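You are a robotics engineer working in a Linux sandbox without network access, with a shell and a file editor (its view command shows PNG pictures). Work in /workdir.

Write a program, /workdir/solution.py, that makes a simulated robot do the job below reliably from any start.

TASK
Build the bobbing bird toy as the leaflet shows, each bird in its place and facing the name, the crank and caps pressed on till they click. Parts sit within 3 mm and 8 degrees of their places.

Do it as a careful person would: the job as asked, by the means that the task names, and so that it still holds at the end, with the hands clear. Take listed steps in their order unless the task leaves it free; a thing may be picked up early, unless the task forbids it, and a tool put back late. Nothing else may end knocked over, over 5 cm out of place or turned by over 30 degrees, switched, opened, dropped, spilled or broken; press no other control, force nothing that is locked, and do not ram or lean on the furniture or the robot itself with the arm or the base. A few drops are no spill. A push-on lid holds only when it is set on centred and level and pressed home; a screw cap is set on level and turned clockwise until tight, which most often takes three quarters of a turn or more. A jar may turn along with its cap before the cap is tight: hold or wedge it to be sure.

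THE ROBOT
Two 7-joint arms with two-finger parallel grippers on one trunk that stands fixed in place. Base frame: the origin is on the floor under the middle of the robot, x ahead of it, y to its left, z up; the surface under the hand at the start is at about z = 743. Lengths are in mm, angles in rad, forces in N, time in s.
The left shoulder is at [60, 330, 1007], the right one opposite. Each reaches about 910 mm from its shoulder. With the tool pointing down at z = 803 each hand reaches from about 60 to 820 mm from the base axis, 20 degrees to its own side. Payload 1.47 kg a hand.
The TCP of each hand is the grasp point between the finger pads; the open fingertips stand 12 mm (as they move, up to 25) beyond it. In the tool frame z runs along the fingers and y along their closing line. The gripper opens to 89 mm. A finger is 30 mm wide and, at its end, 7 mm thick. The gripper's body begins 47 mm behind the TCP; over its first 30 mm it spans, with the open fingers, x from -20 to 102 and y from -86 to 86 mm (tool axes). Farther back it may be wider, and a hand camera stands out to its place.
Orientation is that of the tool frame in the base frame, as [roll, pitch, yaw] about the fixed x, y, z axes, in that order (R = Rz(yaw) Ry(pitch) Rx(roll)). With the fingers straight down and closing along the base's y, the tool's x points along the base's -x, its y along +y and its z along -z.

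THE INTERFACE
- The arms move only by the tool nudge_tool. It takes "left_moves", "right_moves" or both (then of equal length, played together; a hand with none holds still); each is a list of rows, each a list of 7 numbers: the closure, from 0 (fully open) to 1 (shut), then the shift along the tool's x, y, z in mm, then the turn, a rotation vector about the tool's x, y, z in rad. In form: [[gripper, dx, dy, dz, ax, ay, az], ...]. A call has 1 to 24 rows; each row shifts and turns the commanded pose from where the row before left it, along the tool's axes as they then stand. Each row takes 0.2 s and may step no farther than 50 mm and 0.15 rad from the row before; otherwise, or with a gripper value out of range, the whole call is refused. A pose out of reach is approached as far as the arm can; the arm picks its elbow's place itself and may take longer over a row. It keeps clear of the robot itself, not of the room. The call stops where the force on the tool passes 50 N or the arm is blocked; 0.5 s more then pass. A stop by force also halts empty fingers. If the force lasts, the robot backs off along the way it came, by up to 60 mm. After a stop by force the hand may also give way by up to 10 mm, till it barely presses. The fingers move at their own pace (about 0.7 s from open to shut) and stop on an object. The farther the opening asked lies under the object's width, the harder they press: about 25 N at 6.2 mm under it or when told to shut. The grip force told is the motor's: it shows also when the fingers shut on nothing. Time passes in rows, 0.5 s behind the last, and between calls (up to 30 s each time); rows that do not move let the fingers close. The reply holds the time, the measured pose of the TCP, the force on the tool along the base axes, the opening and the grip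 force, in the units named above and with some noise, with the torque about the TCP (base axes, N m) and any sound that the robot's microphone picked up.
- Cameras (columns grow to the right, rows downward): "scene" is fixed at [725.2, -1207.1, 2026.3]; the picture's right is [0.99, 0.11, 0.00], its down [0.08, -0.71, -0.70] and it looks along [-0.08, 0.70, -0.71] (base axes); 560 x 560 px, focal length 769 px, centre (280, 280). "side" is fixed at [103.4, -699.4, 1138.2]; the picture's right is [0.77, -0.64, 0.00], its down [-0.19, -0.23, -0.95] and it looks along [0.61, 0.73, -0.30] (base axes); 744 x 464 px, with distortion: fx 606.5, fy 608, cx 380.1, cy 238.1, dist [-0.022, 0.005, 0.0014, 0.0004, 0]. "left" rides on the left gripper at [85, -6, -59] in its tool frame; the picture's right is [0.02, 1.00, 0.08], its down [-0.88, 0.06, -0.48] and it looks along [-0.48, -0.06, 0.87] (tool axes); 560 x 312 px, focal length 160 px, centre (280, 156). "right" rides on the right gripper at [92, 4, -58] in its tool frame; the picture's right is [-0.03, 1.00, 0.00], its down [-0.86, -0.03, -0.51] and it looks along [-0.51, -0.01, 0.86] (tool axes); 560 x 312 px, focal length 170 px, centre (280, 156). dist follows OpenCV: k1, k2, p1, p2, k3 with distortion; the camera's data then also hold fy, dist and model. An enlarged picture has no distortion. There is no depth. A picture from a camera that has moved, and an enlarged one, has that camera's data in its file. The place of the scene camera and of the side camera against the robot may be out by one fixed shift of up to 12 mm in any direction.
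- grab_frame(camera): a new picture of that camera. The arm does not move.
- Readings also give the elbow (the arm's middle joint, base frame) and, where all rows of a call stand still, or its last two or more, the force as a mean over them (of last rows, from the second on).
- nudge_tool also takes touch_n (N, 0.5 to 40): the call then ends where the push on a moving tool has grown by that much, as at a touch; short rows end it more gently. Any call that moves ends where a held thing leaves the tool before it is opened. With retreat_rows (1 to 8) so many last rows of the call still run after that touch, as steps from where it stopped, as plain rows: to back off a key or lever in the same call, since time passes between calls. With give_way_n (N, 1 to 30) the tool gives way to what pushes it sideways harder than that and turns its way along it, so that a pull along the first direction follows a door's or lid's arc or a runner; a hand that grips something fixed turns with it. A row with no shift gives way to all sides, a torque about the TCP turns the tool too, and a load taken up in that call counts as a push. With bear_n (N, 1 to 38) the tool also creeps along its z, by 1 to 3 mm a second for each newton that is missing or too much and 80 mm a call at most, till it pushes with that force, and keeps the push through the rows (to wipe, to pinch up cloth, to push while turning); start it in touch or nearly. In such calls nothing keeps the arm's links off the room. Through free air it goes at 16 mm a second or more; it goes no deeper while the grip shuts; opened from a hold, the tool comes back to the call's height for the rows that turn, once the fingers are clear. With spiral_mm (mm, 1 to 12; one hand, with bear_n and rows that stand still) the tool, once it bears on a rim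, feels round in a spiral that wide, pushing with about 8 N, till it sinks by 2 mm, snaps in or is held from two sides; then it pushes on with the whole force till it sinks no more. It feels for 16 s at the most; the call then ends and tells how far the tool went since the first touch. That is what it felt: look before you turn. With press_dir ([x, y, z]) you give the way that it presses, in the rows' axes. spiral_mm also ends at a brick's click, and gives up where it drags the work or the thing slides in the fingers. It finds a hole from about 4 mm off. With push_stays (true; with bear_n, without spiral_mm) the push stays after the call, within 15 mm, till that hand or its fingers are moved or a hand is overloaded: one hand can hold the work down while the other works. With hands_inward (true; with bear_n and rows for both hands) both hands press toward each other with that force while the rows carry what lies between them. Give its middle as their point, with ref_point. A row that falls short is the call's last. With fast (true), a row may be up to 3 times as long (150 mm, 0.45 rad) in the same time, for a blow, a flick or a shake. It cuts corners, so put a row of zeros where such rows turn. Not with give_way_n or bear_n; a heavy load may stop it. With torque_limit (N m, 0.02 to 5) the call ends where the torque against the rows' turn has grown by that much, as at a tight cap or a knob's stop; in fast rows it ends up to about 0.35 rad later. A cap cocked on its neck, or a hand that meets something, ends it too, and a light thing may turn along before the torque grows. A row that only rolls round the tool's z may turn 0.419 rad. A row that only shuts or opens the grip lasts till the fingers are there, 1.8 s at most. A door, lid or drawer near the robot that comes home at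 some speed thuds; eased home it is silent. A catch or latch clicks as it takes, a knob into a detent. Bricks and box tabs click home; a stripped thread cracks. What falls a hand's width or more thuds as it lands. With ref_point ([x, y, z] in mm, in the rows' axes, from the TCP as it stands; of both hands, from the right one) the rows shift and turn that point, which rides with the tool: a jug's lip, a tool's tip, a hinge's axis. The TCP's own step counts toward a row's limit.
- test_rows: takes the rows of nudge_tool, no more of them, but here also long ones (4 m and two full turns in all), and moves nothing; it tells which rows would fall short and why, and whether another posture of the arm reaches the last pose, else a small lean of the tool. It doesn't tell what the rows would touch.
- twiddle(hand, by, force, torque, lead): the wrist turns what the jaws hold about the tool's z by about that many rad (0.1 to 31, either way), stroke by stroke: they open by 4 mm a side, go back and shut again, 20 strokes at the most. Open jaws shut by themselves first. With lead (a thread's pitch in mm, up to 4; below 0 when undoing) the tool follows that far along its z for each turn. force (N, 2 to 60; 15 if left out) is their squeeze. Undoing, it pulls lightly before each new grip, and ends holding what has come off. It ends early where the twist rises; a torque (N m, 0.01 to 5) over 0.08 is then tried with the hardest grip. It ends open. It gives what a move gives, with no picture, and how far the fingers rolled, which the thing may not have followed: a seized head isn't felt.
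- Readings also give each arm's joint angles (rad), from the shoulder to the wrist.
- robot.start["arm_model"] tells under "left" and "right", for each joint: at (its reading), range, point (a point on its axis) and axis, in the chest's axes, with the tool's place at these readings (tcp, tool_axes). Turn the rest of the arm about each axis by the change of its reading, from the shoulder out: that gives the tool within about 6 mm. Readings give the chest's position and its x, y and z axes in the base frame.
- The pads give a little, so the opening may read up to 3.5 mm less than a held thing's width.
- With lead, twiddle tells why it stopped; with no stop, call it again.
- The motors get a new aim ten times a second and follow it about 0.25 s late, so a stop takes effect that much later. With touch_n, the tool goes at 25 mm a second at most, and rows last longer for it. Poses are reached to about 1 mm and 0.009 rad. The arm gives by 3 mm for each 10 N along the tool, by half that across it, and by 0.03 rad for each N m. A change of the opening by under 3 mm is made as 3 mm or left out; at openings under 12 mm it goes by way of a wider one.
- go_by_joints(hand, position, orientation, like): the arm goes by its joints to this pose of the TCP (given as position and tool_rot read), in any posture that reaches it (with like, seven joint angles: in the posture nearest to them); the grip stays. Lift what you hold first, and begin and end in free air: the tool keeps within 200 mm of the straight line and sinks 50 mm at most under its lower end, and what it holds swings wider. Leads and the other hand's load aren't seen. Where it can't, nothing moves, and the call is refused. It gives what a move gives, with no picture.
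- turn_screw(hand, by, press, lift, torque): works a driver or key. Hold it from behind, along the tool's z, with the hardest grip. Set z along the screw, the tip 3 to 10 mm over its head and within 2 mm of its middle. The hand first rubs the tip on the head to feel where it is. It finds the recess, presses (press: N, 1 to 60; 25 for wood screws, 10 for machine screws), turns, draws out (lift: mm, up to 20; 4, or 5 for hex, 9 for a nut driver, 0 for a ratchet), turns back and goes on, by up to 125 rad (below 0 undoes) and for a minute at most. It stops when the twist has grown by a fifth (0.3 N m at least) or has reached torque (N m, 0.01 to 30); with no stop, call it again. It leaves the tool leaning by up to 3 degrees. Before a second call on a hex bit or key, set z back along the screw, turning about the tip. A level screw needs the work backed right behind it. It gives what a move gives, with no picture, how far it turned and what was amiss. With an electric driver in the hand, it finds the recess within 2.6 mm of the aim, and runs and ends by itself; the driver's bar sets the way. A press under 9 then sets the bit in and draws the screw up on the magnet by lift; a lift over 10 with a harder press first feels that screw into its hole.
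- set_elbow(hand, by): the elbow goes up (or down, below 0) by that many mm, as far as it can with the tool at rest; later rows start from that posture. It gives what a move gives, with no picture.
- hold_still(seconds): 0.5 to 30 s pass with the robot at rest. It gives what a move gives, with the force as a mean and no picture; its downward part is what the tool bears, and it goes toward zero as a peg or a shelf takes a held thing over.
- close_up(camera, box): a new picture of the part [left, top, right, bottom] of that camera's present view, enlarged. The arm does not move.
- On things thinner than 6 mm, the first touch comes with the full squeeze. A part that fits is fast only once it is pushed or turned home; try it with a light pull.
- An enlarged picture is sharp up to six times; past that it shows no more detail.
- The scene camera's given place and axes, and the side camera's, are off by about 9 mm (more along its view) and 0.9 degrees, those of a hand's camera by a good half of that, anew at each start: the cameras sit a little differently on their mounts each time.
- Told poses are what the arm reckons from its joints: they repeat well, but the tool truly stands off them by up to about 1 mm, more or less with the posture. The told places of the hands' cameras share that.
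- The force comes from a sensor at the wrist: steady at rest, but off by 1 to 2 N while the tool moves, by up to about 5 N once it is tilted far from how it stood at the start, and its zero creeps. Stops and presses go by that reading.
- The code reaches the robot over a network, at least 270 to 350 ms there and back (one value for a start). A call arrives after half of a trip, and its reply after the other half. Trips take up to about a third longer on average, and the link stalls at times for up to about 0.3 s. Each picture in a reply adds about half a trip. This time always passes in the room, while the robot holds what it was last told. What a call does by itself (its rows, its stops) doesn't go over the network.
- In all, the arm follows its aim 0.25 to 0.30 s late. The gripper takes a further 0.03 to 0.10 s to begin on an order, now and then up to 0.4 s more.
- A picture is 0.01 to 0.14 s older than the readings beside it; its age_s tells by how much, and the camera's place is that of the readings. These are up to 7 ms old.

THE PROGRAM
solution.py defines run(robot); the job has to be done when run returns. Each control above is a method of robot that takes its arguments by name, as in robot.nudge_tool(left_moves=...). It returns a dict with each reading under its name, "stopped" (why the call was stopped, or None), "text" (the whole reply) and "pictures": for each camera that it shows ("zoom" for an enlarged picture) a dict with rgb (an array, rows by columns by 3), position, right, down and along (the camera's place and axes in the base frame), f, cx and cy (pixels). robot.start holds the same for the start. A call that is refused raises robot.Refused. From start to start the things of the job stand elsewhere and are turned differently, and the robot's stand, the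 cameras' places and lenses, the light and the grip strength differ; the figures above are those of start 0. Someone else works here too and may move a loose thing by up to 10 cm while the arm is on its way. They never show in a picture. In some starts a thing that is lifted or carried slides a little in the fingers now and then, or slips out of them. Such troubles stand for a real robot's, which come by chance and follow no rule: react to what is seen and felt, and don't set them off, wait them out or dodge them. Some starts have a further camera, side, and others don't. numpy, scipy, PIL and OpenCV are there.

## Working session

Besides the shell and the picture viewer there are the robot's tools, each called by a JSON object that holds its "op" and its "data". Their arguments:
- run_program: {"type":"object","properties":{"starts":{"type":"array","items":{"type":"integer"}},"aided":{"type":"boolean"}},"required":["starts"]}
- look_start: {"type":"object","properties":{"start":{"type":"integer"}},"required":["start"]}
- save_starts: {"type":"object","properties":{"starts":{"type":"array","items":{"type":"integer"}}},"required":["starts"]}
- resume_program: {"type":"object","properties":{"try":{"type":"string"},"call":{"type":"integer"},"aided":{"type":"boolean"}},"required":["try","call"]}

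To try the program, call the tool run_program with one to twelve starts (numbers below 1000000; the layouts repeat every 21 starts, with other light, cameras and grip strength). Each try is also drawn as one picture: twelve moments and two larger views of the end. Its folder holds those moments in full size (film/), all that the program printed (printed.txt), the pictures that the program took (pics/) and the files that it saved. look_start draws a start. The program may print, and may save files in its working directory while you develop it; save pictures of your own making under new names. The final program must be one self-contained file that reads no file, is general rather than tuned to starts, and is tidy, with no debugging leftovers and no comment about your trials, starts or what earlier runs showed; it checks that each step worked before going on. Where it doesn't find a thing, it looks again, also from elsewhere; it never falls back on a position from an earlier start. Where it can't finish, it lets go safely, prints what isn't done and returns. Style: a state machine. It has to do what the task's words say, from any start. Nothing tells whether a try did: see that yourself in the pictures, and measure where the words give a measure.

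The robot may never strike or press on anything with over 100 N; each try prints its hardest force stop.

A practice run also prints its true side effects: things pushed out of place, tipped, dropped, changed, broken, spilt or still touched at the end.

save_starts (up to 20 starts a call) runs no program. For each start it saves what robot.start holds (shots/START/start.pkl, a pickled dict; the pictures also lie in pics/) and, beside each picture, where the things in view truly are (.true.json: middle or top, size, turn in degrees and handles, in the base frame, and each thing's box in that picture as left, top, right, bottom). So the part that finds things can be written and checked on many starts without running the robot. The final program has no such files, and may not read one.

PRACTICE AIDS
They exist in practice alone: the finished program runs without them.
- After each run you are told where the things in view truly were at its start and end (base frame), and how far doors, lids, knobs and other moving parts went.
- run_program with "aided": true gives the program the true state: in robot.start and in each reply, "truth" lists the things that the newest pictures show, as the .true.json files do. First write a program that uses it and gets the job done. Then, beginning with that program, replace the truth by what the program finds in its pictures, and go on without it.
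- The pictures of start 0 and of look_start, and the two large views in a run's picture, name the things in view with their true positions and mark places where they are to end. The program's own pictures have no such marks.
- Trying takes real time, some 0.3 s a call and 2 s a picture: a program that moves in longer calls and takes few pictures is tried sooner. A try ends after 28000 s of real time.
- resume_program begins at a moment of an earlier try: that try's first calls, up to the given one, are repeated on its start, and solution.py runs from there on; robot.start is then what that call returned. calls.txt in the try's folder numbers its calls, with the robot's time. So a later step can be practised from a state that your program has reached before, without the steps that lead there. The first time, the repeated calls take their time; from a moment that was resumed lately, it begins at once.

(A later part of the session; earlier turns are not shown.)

```bash
cd /workdir && ls runs | tail -15 && cat runs/026_start181/printed.txt && ls runs/026_start181 runs/026_start181/pics && cat /tmp/order.py && cat /tmp/meas2.py && head -30 /tmp/chk.py
```

```text
025_start170
025_start171
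025_start172
026_start173
026_start174
026_start175
026_start176
026_start177
026_start178
026_start179
026_start180
026_start181
026_start184
026_start186
026_start192
green bird: the right hand was stopped: stopped (right hand): the held thing left the tool; the commanded pose is now the measured one
green bird: it isn't found
green bird: it isn't found
green bird: it isn't found
green bird: it isn't found
green bird: it isn't found
green bird: it isn't found
green bird: it isn't found
green bird: it isn't found
Not done: green bird
runs/026_start181:
calls.txt
film
film.png
pics
printed.txt
solution.py

runs/026_start181/pics:
000_left.json
000_left.png
000_right.json
000_right.png
000_scene.json
000_scene.png
000_side.json
000_side.png
005_zoom.json
005_zoom.png
006_zoom.json
006_zoom.png
007_zoom.json
007_zoom.png
008_zoom.json
008_zoom.png
011_zoom.json
011_zoom.png
013_zoom.json
013_zoom.png
016_zoom.json
016_zoom.png
018_zoom.json
018_zoom.png
021_zoom.json
021_zoom.png
023_zoom.json
023_zoom.png
024_zoom.json
024_zoom.png
025_zoom.json
025_zoom.png
028_zoom.json
028_zoom.png
029_zoom.json
029_zoom.png
030_zoom.json
030_zoom.png
033_zoom.json
033_zoom.png
034_zoom.json
034_zoom.png
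035_zoom.json
035_zoom.png
039_zoom.json
039_zoom.png
041_zoom.json
041_zoom.png
044_zoom.json
044_zoom.png
046_zoom.json
046_zoom.png
049_zoom.json
049_zoom.png
051_zoom.json
051_zoom.png
052_zoom.json
052_zoom.png
053_zoom.json
053_zoom.png
056_zoom.json
056_zoom.png
057_zoom.json
057_zoom.png
058_zoom.json
058_zoom.png
059_zoom.json
059_zoom.png
060_zoom.json
060_zoom.png
063_zoom.json
063_zoom.png
064_zoom.json
064_zoom.png
065_zoom.json
065_zoom.png
070_zoom.json
070_zoom.png
075_zoom.json
075_zoom.png
078_zoom.json
078_zoom.png
079_zoom.json
079_zoom.png
088_zoom.json
088_zoom.png
089_zoom.json
089_zoom.png
095_zoom.json
095_zoom.png
1001_zoom.json
1001_zoom.png
1002_zoom.json
1002_zoom.png
1003_zoom.json
1003_zoom.png
1004_zoom.json
1004_zoom.png
1005_zoom.json
1005_zoom.png
1006_zoom.json
1006_zoom.png
1008_zoom.json
1008_zoom.png
1009_zoom.json
1009_zoom.png
100_zoom.json
100_zoom.png
1010_zoom.json
1010_zoom.png
1011_zoom.json
1011_zoom.png
1016_zoom.json
1016_zoom.png
1017_zoom.json
1017_zoom.png
1019_zoom.json
1019_zoom.png
1020_zoom.json
1020_zoom.png
1022_zoom.json
1022_zoom.png
1023_zoom.json
1023_zoom.png
1027_zoom.json
1027_zoom.png
1028_zoom.json
1028_zoom.png
1029_zoom.json
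1029_zoom.png
102_zoom.json
102_zoom.png
1031_zoom.json
1031_zoom.png
1032_zoom.json
1032_zoom.png
1033_zoom.json
1033_zoom.png
1034_zoom.json
1034_zoom.png
1036_zoom.json
1036_zoom.png
1037_zoom.json
1037_zoom.png
1038_zoom.json
1038_zoom.png
1039_zoom.json
1039_zoom.png
1040_zoom.json
1040_zoom.png
1041_zoom.json
1041_zoom.png
1045_zoom.json
1045_zoom.png
1047_zoom.json
1047_zoom.png
1048_zoom.json
1048_zoom.png
1049_zoom.json
1049_zoom.png
1051_zoom.json
1051_zoom.png
1052_zoom.json
1052_zoom.png
1053_zoom.json
1053_zoom.png
1054_zoom.json
1054_zoom.png
1055_zoom.json
1055_zoom.png
1056_zoom.json
1056_zoom.png
1058_zoom.json
1058_zoom.png
1059_zoom.json
1059_zoom.png
1060_zoom.json
1060_zoom.png
1061_zoom.json
1061_zoom.png
1062_zoom.json
1062_zoom.png
1063_zoom.json
1063_zoom.png
1067_zoom.json
1067_zoom.png
1068_zoom.json
1068_zoom.png
1069_zoom.json
1069_zoom.png
1070_zoom.json
1070_zoom.png
1072_zoom.json
1072_zoom.png
1073_zoom.json
1073_zoom.png
1074_zoom.json
1074_zoom.png
1075_zoom.json
1075_zoom.png
1077_zoom.json
1077_zoom.png
1078_zoom.json
1078_zoom.png
1079_zoom.json
1079_zoom.png
1080_zoom.json
1080_zoom.png
1084_zoom.json
1084_zoom.png
1085_zoom.json
1085_zoom.png
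1086_zoom.json
1086_zoom.png
1087_zoom.json
1087_zoom.png
1089_zoom.json
1089_zoom.png
108_zoom.json
108_zoom.png
1090_zoom.json
1090_zoom.png
1091_zoom.json
1091_zoom.png
1092_zoom.json
1092_zoom.png
1094_zoom.json
1094_zoom.png
1095_zoom.json
1095_zoom.png
1096_zoom.json
1096_zoom.png
1097_zoom.json
1097_zoom.png
1098_zoom.json
1098_zoom.png
1099_zoom.json
1099_zoom.png
1103_zoom.json
1103_zoom.png
1104_zoom.json
1104_zoom.png
1105_zoom.json
1105_zoom.png
1106_zoom.json
1106_zoom.png
1107_zoom.json
1107_zoom.png
1108_zoom.json
1108_zoom.png
1111_zoom.json
1111_zoom.png
1112_zoom.json
1112_zoom.png
1113_zoom.json
1113_zoom.png
1114_zoom.json
1114_zoom.png
1115_zoom.json
1115_zoom.png
1116_zoom.json
1116_zoom.png
1118_zoom.json
1118_zoom.png
1119_zoom.json
1119_zoom.png
1120_zoom.json
1120_zoom.png
1121_zoom.json
1121_zoom.png
1122_zoom.json
1122_zoom.png
1123_zoom.json
1123_zoom.png
1127_zoom.json
1127_zoom.png
1128_zoom.json
1128_zoom.png
1129_zoom.json
1129_zoom.png
112_zoom.json
112_zoom.png
1130_zoom.json
1130_zoom.png
1131_zoom.json
1131_zoom.png
1132_zoom.json
1132_zoom.png
1134_zoom.json
1134_zoom.png
1135_zoom.json
1135_zoom.png
1136_zoom.json
1136_zoom.png
1137_zoom.json
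1137_zoom.png
1139_zoom.json
1139_zoom.png
1140_zoom.json
1140_zoom.png
1141_zoom.json
1141_zoom.png
1142_zoom.json
1142_zoom.png
1143_zoom.json
1143_zoom.png
1144_zoom.json
1144_zoom.png
1149_zoom.json
1149_zoom.png
1150_zoom.json
1150_zoom.png
1152_zoom.json
1152_zoom.png
1153_zoom.json
1153_zoom.png
1155_zoom.json
1155_zoom.png
1156_zoom.json
1156_zoom.png
1160_zoom.json
1160_zoom.png
1161_zoom.json
1161_zoom.png
1162_zoom.json
1162_zoom.png
1163_zoom.json
1163_zoom.png
1165_zoom.json
1165_zoom.png
1166_zoom.json
1166_zoom.png
1167_zoom.json
1167_zoom.png
1168_zoom.json
1168_zoom.png
116_zoom.json
116_zoom.png
1170_zoom.json
1170_zoom.png
1171_zoom.json
1171_zoom.png
1172_zoom.json
1172_zoom.png
1173_zoom.json
1173_zoom.png
1178_zoom.json
1178_zoom.png
1179_zoom.json
1179_zoom.png
1180_zoom.json
1180_zoom.png
1181_zoom.json
1181_zoom.png
1183_zoom.json
1183_zoom.png
1184_zoom.json
1184_zoom.png
1185_zoom.json
1185_zoom.png
1186_zoom.json
1186_zoom.png
1188_zoom.json
1188_zoom.png
1189_zoom.json
1189_zoom.png
1190_zoom.json
1190_zoom.png
1191_zoom.json
1191_zoom.png
1192_zoom.json
1192_zoom.png
1193_zoom.json
1193_zoom.png
1197_zoom.json
1197_zoom.png
1198_zoom.json
1198_zoom.png
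1199_zoom.json
1199_zoom.png
119_zoom.json
119_zoom.png
1200_zoom.json
1200_zoom.png
1201_zoom.json
1201_zoom.png
1202_zoom.json
1202_zoom.png
1204_zoom.json
1204_zoom.png
1205_zoom.json
1205_zoom.png
1206_zoom.json
1206_zoom.png
1207_zoom.json
1207_zoom.png
1208_zoom.json
1208_zoom.png
1209_zoom.json
1209_zoom.png
1211_zoom.json
1211_zoom.png
1212_zoom.json
1212_zoom.png
1213_zoom.json
1213_zoom.png
1214_zoom.json
1214_zoom.png
1215_zoom.json
1215_zoom.png
1216_zoom.json
1216_zoom.png
1220_zoom.json
1220_zoom.png
1221_zoom.json
1221_zoom.png
1222_zoom.json
1222_zoom.png
1223_zoom.json
1223_zoom.png
1225_zoom.json
1225_zoom.png
1226_zoom.json
1226_zoom.png
1227_zoom.json
1227_zoom.png
1228_zoom.json
1228_zoom.png
1229_zoom.json
1229_zoom.png
1230_zoom.json
1230_zoom.png
1232_zoom.json
1232_zoom.png
1233_zoom.json
1233_zoom.png
1234_zoom.json
1234_zoom.png
1235_zoom.json
1235_zoom.png
1240_zoom.json
1240_zoom.png
1241_zoom.json
1241_zoom.png
1242_zoom.json
1242_zoom.png
1243_zoom.json
1243_zoom.png
1244_zoom.json
1244_zoom.png
1245_zoom.json
1245_zoom.png
1247_zoom.json
1247_zoom.png
1248_zoom.json
1248_zoom.png
1249_zoom.json
1249_zoom.png
1250_zoom.json
1250_zoom.png
1251_zoom.json
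1251_zoom.png
1252_zoom.json
1252_zoom.png
1254_zoom.json
1254_zoom.png
1255_zoom.json
1255_zoom.png
1256_zoom.json
1256_zoom.png
1257_zoom.json
1257_zoom.png
1258_zoom.json
1258_zoom.png
1259_zoom.json
1259_zoom.png
125_zoom.json
125_zoom.png
1263_zoom.json
1263_zoom.png
1264_zoom.json
1264_zoom.png
1265_zoom.json
1265_zoom.png
1266_zoom.json
1266_zoom.png
1268_zoom.json
1268_zoom.png
1269_zoom.json
1269_zoom.png
126_zoom.json
126_zoom.png
1270_zoom.json
1270_zoom.png
1271_zoom.json
1271_zoom.png
1272_zoom.json
1272_zoom.png
1273_zoom.json
1273_zoom.png
1275_zoom.json
1275_zoom.png
1276_zoom.json
1276_zoom.png
1277_zoom.json
1277_zoom.png
1278_zoom.json
1278_zoom.png
1283_zoom.json
1283_zoom.png
1284_zoom.json
1284_zoom.png
1286_zoom.json
1286_zoom.png
1287_zoom.json
1287_zoom.png
1289_zoom.json
1289_zoom.png
1290_zoom.json
1290_zoom.png
1294_zoom.json
1294_zoom.png
1295_zoom.json
1295_zoom.png
1296_zoom.json
1296_zoom.png
1297_zoom.json
1297_zoom.png
1298_zoom.json
1298_zoom.png
1299_zoom.json
1299_zoom.png
1301_zoom.json
1301_zoom.png
1302_zoom.json
1302_zoom.png
1303_zoom.json
1303_zoom.png
1304_zoom.json
1304_zoom.png
1305_zoom.json
1305_zoom.png
1306_zoom.json
1306_zoom.png
1308_zoom.json
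1308_zoom.png
1309_zoom.json
1309_zoom.png
1310_zoom.json
1310_zoom.png
1311_zoom.json
1311_zoom.png
1312_zoom.json
1312_zoom.png
1313_zoom.json
1313_zoom.png
1318_zoom.json
1318_zoom.png
1319_zoom.json
1319_zoom.png
1320_zoom.json
1320_zoom.png
1321_zoom.json
1321_zoom.png
1322_zoom.json
1322_zoom.png
1323_zoom.json
1323_zoom.png
1325_zoom.json
1325_zoom.png
1326_zoom.json
1326_zoom.png
1327_zoom.json
1327_zoom.png
1328_zoom.json
1328_zoom.png
1329_zoom.json
1329_zoom.png
1330_zoom.json
1330_zoom.png
1332_zoom.json
1332_zoom.png
1333_zoom.json
1333_zoom.png
1334_zoom.json
1334_zoom.png
1335_zoom.json
1335_zoom.png
1336_zoom.json
1336_zoom.png
1337_zoom.json
1337_zoom.png
1341_zoom.json
1341_zoom.png
1342_zoom.json
1342_zoom.png
1343_zoom.json
1343_zoom.png
1344_zoom.json
1344_zoom.png
1345_zoom.json
1345_zoom.png
1346_zoom.json
1346_zoom.png
1348_zoom.json
1348_zoom.png
1349_zoom.json
1349_zoom.png
1350_zoom.json
1350_zoom.png
1351_zoom.json
1351_zoom.png
1352_zoom.json
1352_zoom.png
1353_zoom.json
1353_zoom.png
1355_zoom.json
1355_zoom.png
1356_zoom.json
1356_zoom.png
1357_zoom.json
1357_zoom.png
1358_zoom.json
1358_zoom.png
1362_zoom.json
1362_zoom.png
1363_zoom.json
1363_zoom.png
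1364_zoom.json
1364_zoom.png
1365_zoom.json
1365_zoom.png
1366_zoom.json
1366_zoom.png
1367_zoom.json
1367_zoom.png
1369_zoom.json
1369_zoom.png
1370_zoom.json
1370_zoom.png
1371_zoom.json
1371_zoom.png
1372_zoom.json
1372_zoom.png
1373_zoom.json
1373_zoom.png
1374_zoom.json
1374_zoom.png
1376_zoom.json
1376_zoom.png
1377_zoom.json
1377_zoom.png
1378_zoom.json
1378_zoom.png
1379_zoom.json
1379_zoom.png
1383_zoom.json
1383_zoom.png
1384_zoom.json
1384_zoom.png
1385_zoom.json
1385_zoom.png
1386_zoom.json
1386_zoom.png
1387_zoom.json
1387_zoom.png
1388_zoom.json
1388_zoom.png
1391_zoom.json
1391_zoom.png
1392_zoom.json
1392_zoom.png
1393_zoom.json
1393_zoom.png
1394_zoom.json
1394_zoom.png
1396_zoom.json
1396_zoom.png
1397_zoom.json
1397_zoom.png
1398_zoom.json
1398_zoom.png
1399_zoom.json
1399_zoom.png
1400_zoom.json
1400_zoom.png
1401_zoom.json
1401_zoom.png
1405_zoom.json
1405_zoom.png
1406_zoom.json
1406_zoom.png
1407_zoom.json
1407_zoom.png
1408_zoom.json
1408_zoom.png
1409_zoom.json
1409_zoom.png
140_zoom.json
140_zoom.png
1410_zoom.json
1410_zoom.png
1412_zoom.json
1412_zoom.png
1413_zoom.json
1413_zoom.png
1414_zoom.json
1414_zoom.png
1415_zoom.json
1415_zoom.png
1417_zoom.json
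1417_zoom.png
1418_zoom.json
1418_zoom.png
1419_zoom.json
1419_zoom.png
141_zoom.json
141_zoom.png
1420_zoom.json
1420_zoom.png
1421_zoom.json
1421_zoom.png
1422_zoom.json
1422_zoom.png
146_zoom.json
146_zoom.png
151_zoom.json
151_zoom.png
153_zoom.json
153_zoom.png
154_zoom.json
154_zoom.png
162_zoom.json
162_zoom.png
163_zoom.json
163_zoom.png
167_zoom.json
167_zoom.png
171_zoom.json
171_zoom.png
173_zoom.json
173_zoom.png
174_zoom.json
174_zoom.png
175_zoom.json
175_zoom.png
191_zoom.json
191_zoom.png
192_zoom.json
192_zoom.png
195_zoom.json
195_zoom.png
200_zoom.json
200_zoom.png
202_zoom.json
202_zoom.png
203_zoom.json
203_zoom.png
204_zoom.json
204_zoom.png
215_zoom.json
215_zoom.png
216_zoom.json
216_zoom.png
219_zoom.json
219_zoom.png
223_zoom.json
223_zoom.png
226_zoom.json
226_zoom.png
227_zoom.json
227_zoom.png
228_zoom.json
228_zoom.png
235_zoom.json
235_zoom.png
236_zoom.json
236_zoom.png
239_zoom.json
239_zoom.png
244_zoom.json
244_zoom.png
246_zoom.json
246_zoom.png
247_zoom.json
247_zoom.png
248_zoom.json
248_zoom.png
256_zoom.json
256_zoom.png
257_zoom.json
257_zoom.png
260_zoom.json
260_zoom.png
264_zoom.json
264_zoom.png
266_zoom.json
266_zoom.png
267_zoom.json
267_zoom.png
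268_zoom.json
268_zoom.png
276_zoom.json
276_zoom.png
277_zoom.json
277_zoom.png
281_zoom.json
281_zoom.png
286_zoom.json
286_zoom.png
288_zoom.json
288_zoom.png
289_zoom.json
289_zoom.png
290_zoom.json
290_zoom.png
296_zoom.json
296_zoom.png
297_zoom.json
297_zoom.png
300_zoom.json
300_zoom.png
305_zoom.json
305_zoom.png
308_zoom.json
308_zoom.png
309_zoom.json
309_zoom.png
310_zoom.json
310_zoom.png
318_zoom.json
318_zoom.png
319_zoom.json
319_zoom.png
323_zoom.json
323_zoom.png
327_zoom.json
327_zoom.png
333_zoom.json
333_zoom.png
334_zoom.json
334_zoom.png
336_zoom.json
336_zoom.png
337_zoom.json
337_zoom.png
340_zoom.json
340_zoom.png
341_zoom.json
341_zoom.png
345_zoom.json
345_zoom.png
346_zoom.json
346_zoom.png
347_zoom.json
347_zoom.png
348_zoom.json
348_zoom.png
349_zoom.json
349_zoom.png
350_zoom.json
350_zoom.png
352_zoom.json
352_zoom.png
353_zoom.json
353_zoom.png
354_zoom.json
354_zoom.png
355_zoom.json
355_zoom.png
356_zoom.json
356_zoom.png
357_zoom.json
357_zoom.png
359_zoom.json
359_zoom.png
360_zoom.json
360_zoom.png
361_zoom.json
361_zoom.png
363_zoom.json
363_zoom.png
364_zoom.json
364_zoom.png
365_zoom.json
365_zoom.png
369_zoom.json
369_zoom.png
370_zoom.json
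370_zoom.png
371_zoom.json
371_zoom.png
372_zoom.json
372_zoom.png
374_zoom.json
374_zoom.png
375_zoom.json
375_zoom.png
376_zoom.json
376_zoom.png
377_zoom.json
377_zoom.png
379_zoom.json
379_zoom.png
380_zoom.json
380_zoom.png
381_zoom.json
381_zoom.png
382_zoom.json
382_zoom.png
387_zoom.json
387_zoom.png
388_zoom.json
388_zoom.png
389_zoom.json
389_zoom.png
390_zoom.json
390_zoom.png
391_zoom.json
391_zoom.png
392_zoom.json
392_zoom.png
394_zoom.json
394_zoom.png
395_zoom.json
395_zoom.png
396_zoom.json
396_zoom.png
397_zoom.json
397_zoom.png
399_zoom.json
399_zoom.png
400_zoom.json
400_zoom.png
401_zoom.json
401_zoom.png
402_zoom.json
402_zoom.png
406_zoom.json
406_zoom.png
407_zoom.json
407_zoom.png
408_zoom.json
408_zoom.png
409_zoom.json
409_zoom.png
410_zoom.json
410_zoom.png
411_zoom.json
411_zoom.png
414_zoom.json
414_zoom.png
415_zoom.json
415_zoom.png
416_zoom.json
416_zoom.png
417_zoom.json
417_zoom.png
419_zoom.json
419_zoom.png
420_zoom.json
420_zoom.png
421_zoom.json
421_zoom.png
422_zoom.json
422_zoom.png
426_zoom.json
426_zoom.png
427_zoom.json
427_zoom.png
428_zoom.json
428_zoom.png
429_zoom.json
429_zoom.png
430_zoom.json
430_zoom.png
431_zoom.json
431_zoom.png
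433_zoom.json
433_zoom.png
434_zoom.json
434_zoom.png
435_zoom.json
435_zoom.png
436_zoom.json
436_zoom.png
437_zoom.json
437_zoom.png
438_zoom.json
438_zoom.png
441_zoom.json
441_zoom.png
442_zoom.json
442_zoom.png
443_zoom.json
443_zoom.png
444_zoom.json
444_zoom.png
448_zoom.json
448_zoom.png
449_zoom.json
449_zoom.png
450_zoom.json
450_zoom.png
451_zoom.json
451_zoom.png
453_zoom.json
453_zoom.png
454_zoom.json
454_zoom.png
455_zoom.json
455_zoom.png
456_zoom.json
456_zoom.png
457_zoom.json
< truncated lines 1051-1297 >
...2_zoom.png
634_zoom.json
634_zoom.png
635_zoom.json
635_zoom.png
636_zoom.json
636_zoom.png
637_zoom.json
637_zoom.png
638_zoom.json
638_zoom.png
639_zoom.json
639_zoom.png
643_zoom.json
643_zoom.png
644_zoom.json
644_zoom.png
645_zoom.json
645_zoom.png
646_zoom.json
646_zoom.png
649_zoom.json
649_zoom.png
650_zoom.json
650_zoom.png
651_zoom.json
651_zoom.png
652_zoom.json
652_zoom.png
653_zoom.json
653_zoom.png
654_zoom.json
654_zoom.png
656_zoom.json
656_zoom.png
657_zoom.json
657_zoom.png
658_zoom.json
658_zoom.png
659_zoom.json
659_zoom.png
660_zoom.json
660_zoom.png
661_zoom.json
661_zoom.png
665_zoom.json
665_zoom.png
666_zoom.json
666_zoom.png
667_zoom.json
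667_zoom.png
668_zoom.json
668_zoom.png
669_zoom.json
669_zoom.png
670_zoom.json
670_zoom.png
672_zoom.json
672_zoom.png
673_zoom.json
673_zoom.png
674_zoom.json
674_zoom.png
675_zoom.json
675_zoom.png
677_zoom.json
677_zoom.png
678_zoom.json
678_zoom.png
679_zoom.json
679_zoom.png
680_zoom.json
680_zoom.png
681_zoom.json
681_zoom.png
682_zoom.json
682_zoom.png
686_zoom.json
686_zoom.png
687_zoom.json
687_zoom.png
689_zoom.json
689_zoom.png
690_zoom.json
690_zoom.png
691_zoom.json
691_zoom.png
692_zoom.json
692_zoom.png
695_zoom.json
695_zoom.png
696_zoom.json
696_zoom.png
697_zoom.json
697_zoom.png
698_zoom.json
698_zoom.png
699_zoom.json
699_zoom.png
700_zoom.json
700_zoom.png
704_zoom.json
704_zoom.png
705_zoom.json
705_zoom.png
706_zoom.json
706_zoom.png
708_zoom.json
708_zoom.png
709_zoom.json
709_zoom.png
710_zoom.json
710_zoom.png
711_zoom.json
711_zoom.png
712_zoom.json
712_zoom.png
713_zoom.json
713_zoom.png
715_zoom.json
715_zoom.png
716_zoom.json
716_zoom.png
717_zoom.json
717_zoom.png
718_zoom.json
718_zoom.png
719_zoom.json
719_zoom.png
720_zoom.json
720_zoom.png
724_zoom.json
724_zoom.png
725_zoom.json
725_zoom.png
726_zoom.json
726_zoom.png
727_zoom.json
727_zoom.png
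729_zoom.json
729_zoom.png
730_zoom.json
730_zoom.png
731_zoom.json
731_zoom.png
732_zoom.json
732_zoom.png
733_zoom.json
733_zoom.png
734_zoom.json
734_zoom.png
736_zoom.json
736_zoom.png
737_zoom.json
737_zoom.png
738_zoom.json
738_zoom.png
739_zoom.json
739_zoom.png
745_zoom.json
745_zoom.png
746_zoom.json
746_zoom.png
748_zoom.json
748_zoom.png
749_zoom.json
749_zoom.png
751_zoom.json
751_zoom.png
752_zoom.json
752_zoom.png
756_zoom.json
756_zoom.png
757_zoom.json
757_zoom.png
758_zoom.json
758_zoom.png
759_zoom.json
759_zoom.png
761_zoom.json
761_zoom.png
762_zoom.json
762_zoom.png
763_zoom.json
763_zoom.png
764_zoom.json
764_zoom.png
765_zoom.json
765_zoom.png
766_zoom.json
766_zoom.png
768_zoom.json
768_zoom.png
769_zoom.json
769_zoom.png
770_zoom.json
770_zoom.png
771_zoom.json
771_zoom.png
772_zoom.json
772_zoom.png
773_zoom.json
773_zoom.png
777_zoom.json
777_zoom.png
778_zoom.json
778_zoom.png
779_zoom.json
779_zoom.png
780_zoom.json
780_zoom.png
782_zoom.json
782_zoom.png
783_zoom.json
783_zoom.png
784_zoom.json
784_zoom.png
785_zoom.json
785_zoom.png
786_zoom.json
786_zoom.png
787_zoom.json
787_zoom.png
790_zoom.json
790_zoom.png
791_zoom.json
791_zoom.png
792_zoom.json
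792_zoom.png
793_zoom.json
793_zoom.png
797_zoom.json
797_zoom.png
798_zoom.json
798_zoom.png
799_zoom.json
799_zoom.png
800_zoom.json
800_zoom.png
801_zoom.json
801_zoom.png
802_zoom.json
802_zoom.png
804_zoom.json
804_zoom.png
805_zoom.json
805_zoom.png
806_zoom.json
806_zoom.png
807_zoom.json
807_zoom.png
809_zoom.json
809_zoom.png
810_zoom.json
810_zoom.png
811_zoom.json
811_zoom.png
812_zoom.json
812_zoom.png
816_zoom.json
816_zoom.png
817_zoom.json
817_zoom.png
818_zoom.json
818_zoom.png
819_zoom.json
819_zoom.png
820_zoom.json
820_zoom.png
821_zoom.json
821_zoom.png
823_zoom.json
823_zoom.png
824_zoom.json
824_zoom.png
825_zoom.json
825_zoom.png
826_zoom.json
826_zoom.png
828_zoom.json
828_zoom.png
829_zoom.json
829_zoom.png
830_zoom.json
830_zoom.png
831_zoom.json
831_zoom.png
836_zoom.json
836_zoom.png
837_zoom.json
837_zoom.png
838_zoom.json
838_zoom.png
839_zoom.json
839_zoom.png
840_zoom.json
840_zoom.png
841_zoom.json
841_zoom.png
843_zoom.json
843_zoom.png
844_zoom.json
844_zoom.png
845_zoom.json
845_zoom.png
846_zoom.json
846_zoom.png
847_zoom.json
847_zoom.png
848_zoom.json
848_zoom.png
850_zoom.json
850_zoom.png
851_zoom.json
851_zoom.png
852_zoom.json
852_zoom.png
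853_zoom.json
853_zoom.png
854_zoom.json
854_zoom.png
855_zoom.json
855_zoom.png
859_zoom.json
859_zoom.png
860_zoom.json
860_zoom.png
861_zoom.json
861_zoom.png
862_zoom.json
862_zoom.png
864_zoom.json
864_zoom.png
865_zoom.json
865_zoom.png
866_zoom.json
866_zoom.png
867_zoom.json
867_zoom.png
869_zoom.json
869_zoom.png
870_zoom.json
870_zoom.png
871_zoom.json
871_zoom.png
872_zoom.json
872_zoom.png
873_zoom.json
873_zoom.png
874_zoom.json
874_zoom.png
879_zoom.json
879_zoom.png
880_zoom.json
880_zoom.png
882_zoom.json
882_zoom.png
883_zoom.json
883_zoom.png
885_zoom.json
885_zoom.png
886_zoom.json
886_zoom.png
891_zoom.json
891_zoom.png
892_zoom.json
892_zoom.png
893_zoom.json
893_zoom.png
894_zoom.json
894_zoom.png
896_zoom.json
896_zoom.png
897_zoom.json
897_zoom.png
898_zoom.json
898_zoom.png
899_zoom.json
899_zoom.png
900_zoom.json
900_zoom.png
901_zoom.json
901_zoom.png
903_zoom.json
903_zoom.png
904_zoom.json
904_zoom.png
905_zoom.json
905_zoom.png
906_zoom.json
906_zoom.png
907_zoom.json
907_zoom.png
908_zoom.json
908_zoom.png
912_zoom.json
912_zoom.png
913_zoom.json
913_zoom.png
914_zoom.json
914_zoom.png
915_zoom.json
915_zoom.png
917_zoom.json
917_zoom.png
918_zoom.json
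918_zoom.png
919_zoom.json
919_zoom.png
920_zoom.json
920_zoom.png
921_zoom.json
921_zoom.png
922_zoom.json
922_zoom.png
924_zoom.json
924_zoom.png
925_zoom.json
925_zoom.png
926_zoom.json
926_zoom.png
927_zoom.json
927_zoom.png
931_zoom.json
931_zoom.png
932_zoom.json
932_zoom.png
933_zoom.json
933_zoom.png
934_zoom.json
934_zoom.png
936_zoom.json
936_zoom.png
937_zoom.json
937_zoom.png
939_zoom.json
939_zoom.png
940_zoom.json
940_zoom.png
941_zoom.json
941_zoom.png
942_zoom.json
942_zoom.png
944_zoom.json
944_zoom.png
945_zoom.json
945_zoom.png
946_zoom.json
946_zoom.png
947_zoom.json
947_zoom.png
951_zoom.json
951_zoom.png
952_zoom.json
952_zoom.png
953_zoom.json
953_zoom.png
954_zoom.json
954_zoom.png
955_zoom.json
955_zoom.png
956_zoom.json
956_zoom.png
958_zoom.json
958_zoom.png
959_zoom.json
959_zoom.png
960_zoom.json
960_zoom.png
961_zoom.json
961_zoom.png
963_zoom.json
963_zoom.png
964_zoom.json
964_zoom.png
965_zoom.json
965_zoom.png
966_zoom.json
966_zoom.png
967_zoom.json
967_zoom.png
968_zoom.json
968_zoom.png
972_zoom.json
972_zoom.png
973_zoom.json
973_zoom.png
974_zoom.json
974_zoom.png
975_zoom.json
975_zoom.png
976_zoom.json
976_zoom.png
977_zoom.json
977_zoom.png
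979_zoom.json
979_zoom.png
980_zoom.json
980_zoom.png
981_zoom.json
981_zoom.png
982_zoom.json
982_zoom.png
984_zoom.json
984_zoom.png
985_zoom.json
985_zoom.png
986_zoom.json
986_zoom.png
987_zoom.json
987_zoom.png
988_zoom.json
988_zoom.png
989_zoom.json
989_zoom.png
994_zoom.json
994_zoom.png
995_zoom.json
995_zoom.png
996_zoom.json
996_zoom.png
997_zoom.json
997_zoom.png
998_zoom.json
998_zoom.png
999_zoom.json
999_zoom.png
exec(open('/workdir/dev/env.py').read())
src=open('/tmp/chk.py').read(); exec(src[:src.index('ph=')])
def load(f):
    d=json.load(open(f[:-4]+'.json')); return d,cv2.imread(f)
def rect(files,P):
    out=np.zeros(P.shape[:2]+(3,),np.uint8); res=[]
    groups={}
    for f in files:
        d,im=load(f); groups.setdefault(tuple(np.round(np.array(d['position'])/8)),[]).append((d,im))
    for g in groups.values():
        o=np.zeros_like(out); m=np.zeros(P.shape[:2],bool)
        for d,im in g:
            T=camera_pose(d); L=(P-T[:3,3])@T[:3,:3]; px=(np.array([d['cx'],d['cy']])-.5+d['f']*L[...,:2]/np.maximum(L[...,2:],1e-3)).astype(np.float32)
            ok=(px[...,0]>-.6)&(px[...,1]>-.6)&(px[...,0]<im.shape[1]-.4)&(px[...,1]<im.shape[0]-.4)
            o[ok]=cv2.remap(im,px,None,cv2.INTER_LINEAR,borderMode=cv2.BORDER_REPLICATE)[ok]; m|=ok
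        res.append(((m&(o.max(-1)>45)).mean(),o))
    return res
rows=[]
for s in D:
    B,sc,T=true_board(s)
    sheet=B@shift(BOARD_HALF[0]*sc+25,0,-BOARD_THICKNESS)@turn(-Y*np.radians(58))
    u,v=np.meshgrid(np.linspace(20,-260,350),np.linspace(140,-20,200)); P=apply(sheet,np.stack([v,u,0*u],-1).reshape(-1,3)).reshape(200,350,3)
    fs=sorted(glob.glob(f'/workdir/runs/025_start{s}/pics/*_zoom.png'))
    res=rect([f for f in fs if int(os.path.basename(f)[:3])<62],P)
    a=max(res,key=lambda r:r[0]*cv2.Laplacian(r[1],cv2.CV_32F).__abs__().clip(0,20).mean())[1]
    f=D[s][0]; F=turn(Z*np.radians(f[3])); F[:3,3]=f[:3]
    u,v=np.meshgrid(np.linspace(-125,125,350),np.linspace(71,-71,200)); P=apply(F,np.stack([u,v,0*u+70],-1).reshape(-1,3)).reshape(200,350,3)
    n=int(os.path.basename(fs[-1])[:3])
    b=max(rect([f for f in fs if int(os.path.basename(f)[:3])>n-10],P),key=lambda r:r[0])[1]
    im=np.hstack([a,b]); cv2.putText(im,str(s),(4,18),0,.6,(0,255,255),2); rows.append(im)
cv2.imwrite('/tmp/order.png',np.hstack([np.vstack(rows[:6]),np.vstack(rows[6:])]))
exec(open('/tmp/fin.py').read())
from multiprocessing import Pool
np.set_printoptions(suppress=True,precision=1,linewidth=200)
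RUN=sys.argv[1]
src=open('/tmp/chk%s.py'%RUN).read(); exec(src[:src.index('ph=')])
def one(s):
    R=f'/workdir/runs/{RUN}_start{s}/'; S=stops(zooms(R)); out=[]
    P,Hs,pose,scale=cal_input(S,open(R+'printed.txt').read().count("looking:"))
    fixes,pose,scale,found=calibrate(P,Hs,pose,scale)
    def join(g):
        w=sum(abs(d['cy']-g[0]['cy'])<5 for d in g)
        d={**g[0],'rgb':np.vstack([np.hstack([cv2.imread(x['file'])[:,:,::-1] for x in g[k:k+w]]) for k in range(0,len(g),w)])}
        return Picture(d,camera_pose(d))
    late=[join(g) for g in S[-5:-2]]; knob=[join(g) for g in S[-2:]]
    f=D[s][0]; fr=Part('frame',scale); F=turn(Z*np.radians(f[3])); F[:3,3]=*f[:2],pose[2,3]; fr.pose=F
    steps=building_steps(fr,['red','pale','green'],scale); parts=[]
    for st in steps:
        paint=[k for k,v in BIRD_NAMES.items() if v==st.name]
        parts.append(Part('bird',scale,paint[0]) if paint else Part(st.name,scale))
    told=[p.pose for p in late]; best=None
    for fix in fixes:
        for p,t in zip(late,told): p.pose=t@fix
        fr.pose=F
        for _ in range(2): fr.pose=fit_pose(late,fr.shape,fr.pose,[10,10,1,1e-5,1e-5,.1],(4,2,1,.6),[(q.shape,st.seat) for q,st in zip(parts,steps)])
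        sc=np.mean([outline_found([p],fr.shape,fr.pose,[(q.shape,st.seat) for q,st in zip(parts,steps)]) for p in late])
        if best is None or sc>best[0]: best=(sc,fix,fr.pose)
    for p,t in zip(late,told): p.pose=t@best[1]
    for p in knob: p.pose=p.pose@best[1]
    fr.pose=best[2]
    for q,st in zip(parts,steps): q.pose=st.seat
    for it in range(3):
        for q in [parts[2],*parts[-3:]]:
            others=[(o.shape,o.pose) for o in parts+[fr] if o is not q]
            q.pose=fit_pose(late,q.shape,q.pose,free_doubts(q.shape),(4,2,1,.6) if not it else (1,.6),others)
        whole=joined(fr,[parts[2]])
        for p in late:
            T=fit_pose([p],whole,fr.pose,[.7]*3+[.002]*3,(1.5,1,.6),[(o.shape,o.pose) for o in parts if o is not parts[2]]); p.pose=fr.pose@inv(T)@p.pose
    line='%d scale %.3f %.2f |'%(s,scale,best[0])
    for q,st in list(zip(parts,steps))[-3:]:
        off=inv(st.seat)@q.pose; m=apply(off,q.shape.centre)-q.shape.centre
        line+=' %s %s %.1f mm (socket %.1f) %.1f deg |'%(q.name[0],m,norm(m),norm(off[:3,3]),norm(np.degrees(rotvec(off))))
    c=parts[1]; others=[(o.shape,o.pose) for o in parts+[fr] if o is not c]
    T=fit_spin(knob,c.shape,steps[1].seat,others)
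    print(line,'crank %.1f deg (%.2f)'%(57.3*rotvec(inv(steps[1].seat)@T)[2],outline_found(knob,Shape(c.shape.solids[1:],step=1.0),T,others)),flush=True)
with Pool(2) as P: P.map(one,[int(a) for a in sys.argv[2:]] or list(D),1)
import numpy as np
D={161:((571,-25,789,-102),(570,-28,786),(571,-25,818),(549,-128,785),[(573,-108,836),(606,50,836)],[(571,-25,827),(581,21,831),(561,-71,827)],[(585,20,873,-102),(575,-25,869,-102),(562,-72,869,-102)]),
162:((598,-5,795,-92),(597,-9,792),(598,-5,824),(594,-111,791),[(619,76,842),(614,-86,842)],[(599,42,837),(596,-53,833),(598,-5,833)],[(600,42,879,-92),(601,-5,875,-91),(597,-53,875,-92)]),
163:((617,52,794,-89),(617,48,790),(618,51,824),(619,-60,789),[(636,137,843),(639,-33,843)],[(618,1,833),(617,101,838),(618,51,833)],[(618,101,882,-89),(622,51,877,-89),(621,1,877,-89)]),
164:((576,-99,802,58),(578,-96,798),(576,-99,831),(632,-9,797),[(602,-20,849),(517,-157,849)],[(552,-139,844),(602,-58,839),(576,-99,839)],[(550,-139,885,58),(573,-97,881,58),(600,-57,881,58)]),
165:((586,-24,803,-89.5),(586,-27,800),(587,-24,832),(587,-129,799),[(606,-104,850),(604.5,56.5,850)],[(587,23,845),(587,-24,841),(587,-72,841)],[(590,23,887,-90),(591,-24,883,-90),(588,-72,883,-90)]),
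166:((560,-32,789,-108),(559,-35,786),(560,-32,818),(528,-131,785),[(602,38,836),(554,-114,836)],[(561,-33,827),(575,12,831),(546,-77,827)],[(578,11,872,-108),(565,-34,868,-108),(548,-77,868,-108)]),
167:((552,151,800,108),(551,154,797),(552,151,829),(521,250,796),[(558,71,846),(510,221,846)],[(552,151,837),(565,107,842),(538,195,837)],[(562,106,882,108),(548,150,878,108),(536,195,878,107)]),
168:((615,-109,803,88),(615,-106,799),(615,-109,832),(618,-3,798),[(598,-27,850),(593,-189,850)],[(616,-61,841),(614,-157,845),(614,-109,840)],[(612,-157,887,89),(610,-109,882,88),(613,-61,883,88)]),
169:((656,103,789,-52),(658,100,786),(656,103,818),(720,22,785),[(719,52,835),(622,176,835)],[(628,140,830),(657,103,826),(685,67,826)],[(631,142,871,-51),(660,105,867,-52),(687,69,867,-52)]),
170:((587,36,799,-78),(588,32,795),(587,35,829),(609,-69,795),[(590,120,847),(623,-41,847)],[(577,82,842),(597,-12,838),(587,35,838)],[(578,82,885,-78),(588,35,880,-78),(598,-12,880,-78)]),
171:((631,-22,796,-86),(632,-25,792),(631,-21,826),(639,-131,791),[(645,63,845),(657,-103,845)],[(632,-21,835),(627,28,840),(634,-70,835)],[(629,27,883,-86),(634,-21,878,-86),(635,-70,878,-86)]),
172:((550,-49,797,-91),(550,-53,793),(551,-49,827),(548,-158,792),[(568,-133,846),(572,34,846)],[(551,0,841),(551,-49,836),(549,-99,836)],[(552,0,884,-91),(553,-49,879,-92),(549,-99,879,-92)])}
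ph=2.92*np.sin(np.radians([90,210,330])); xs=(-48.82,0,48.82); z0=(98.3+1.45)/2-1.5
N=np.array([(3.9,0,44.05),(0,0,78.9),(108.7,0,44.05),(-82.95,19.5,97.95),(82.95,19.5,97.95)]+[(x,0,60.4+p+29.2) for x,p in zip(xs,ph)]+[(x,2.4,60.4+p+47.4+24.5) for x,p in zip(xs,ph)])-(0,0,49.15)
for s,(f,sh,dk,cr,caps,rods,birds) in D.items():
    a=np.radians(f[3]); R=np.array([[np.cos(a),np.sin(a),0],[-np.sin(a),np.cos(a),0],[0,0,1]]); L=lambda P:sorted((R@(np.array(p[:3])-f[:3]) for p in P),key=lambda p:p[0])
    P=np.array(L([sh])+L([dk])+L([cr])+L(caps)+L(rods)+L(birds)); k=(P*N).sum()/(N*N).sum()
    print(s,'scale %.3f'%k,np.round(np.linalg.norm(P-k*N,axis=1),1),[b[3]-f[3] for b in birds])
print('(165: its second cap was not reported; that entry is a placeholder, not a measurement)')
```

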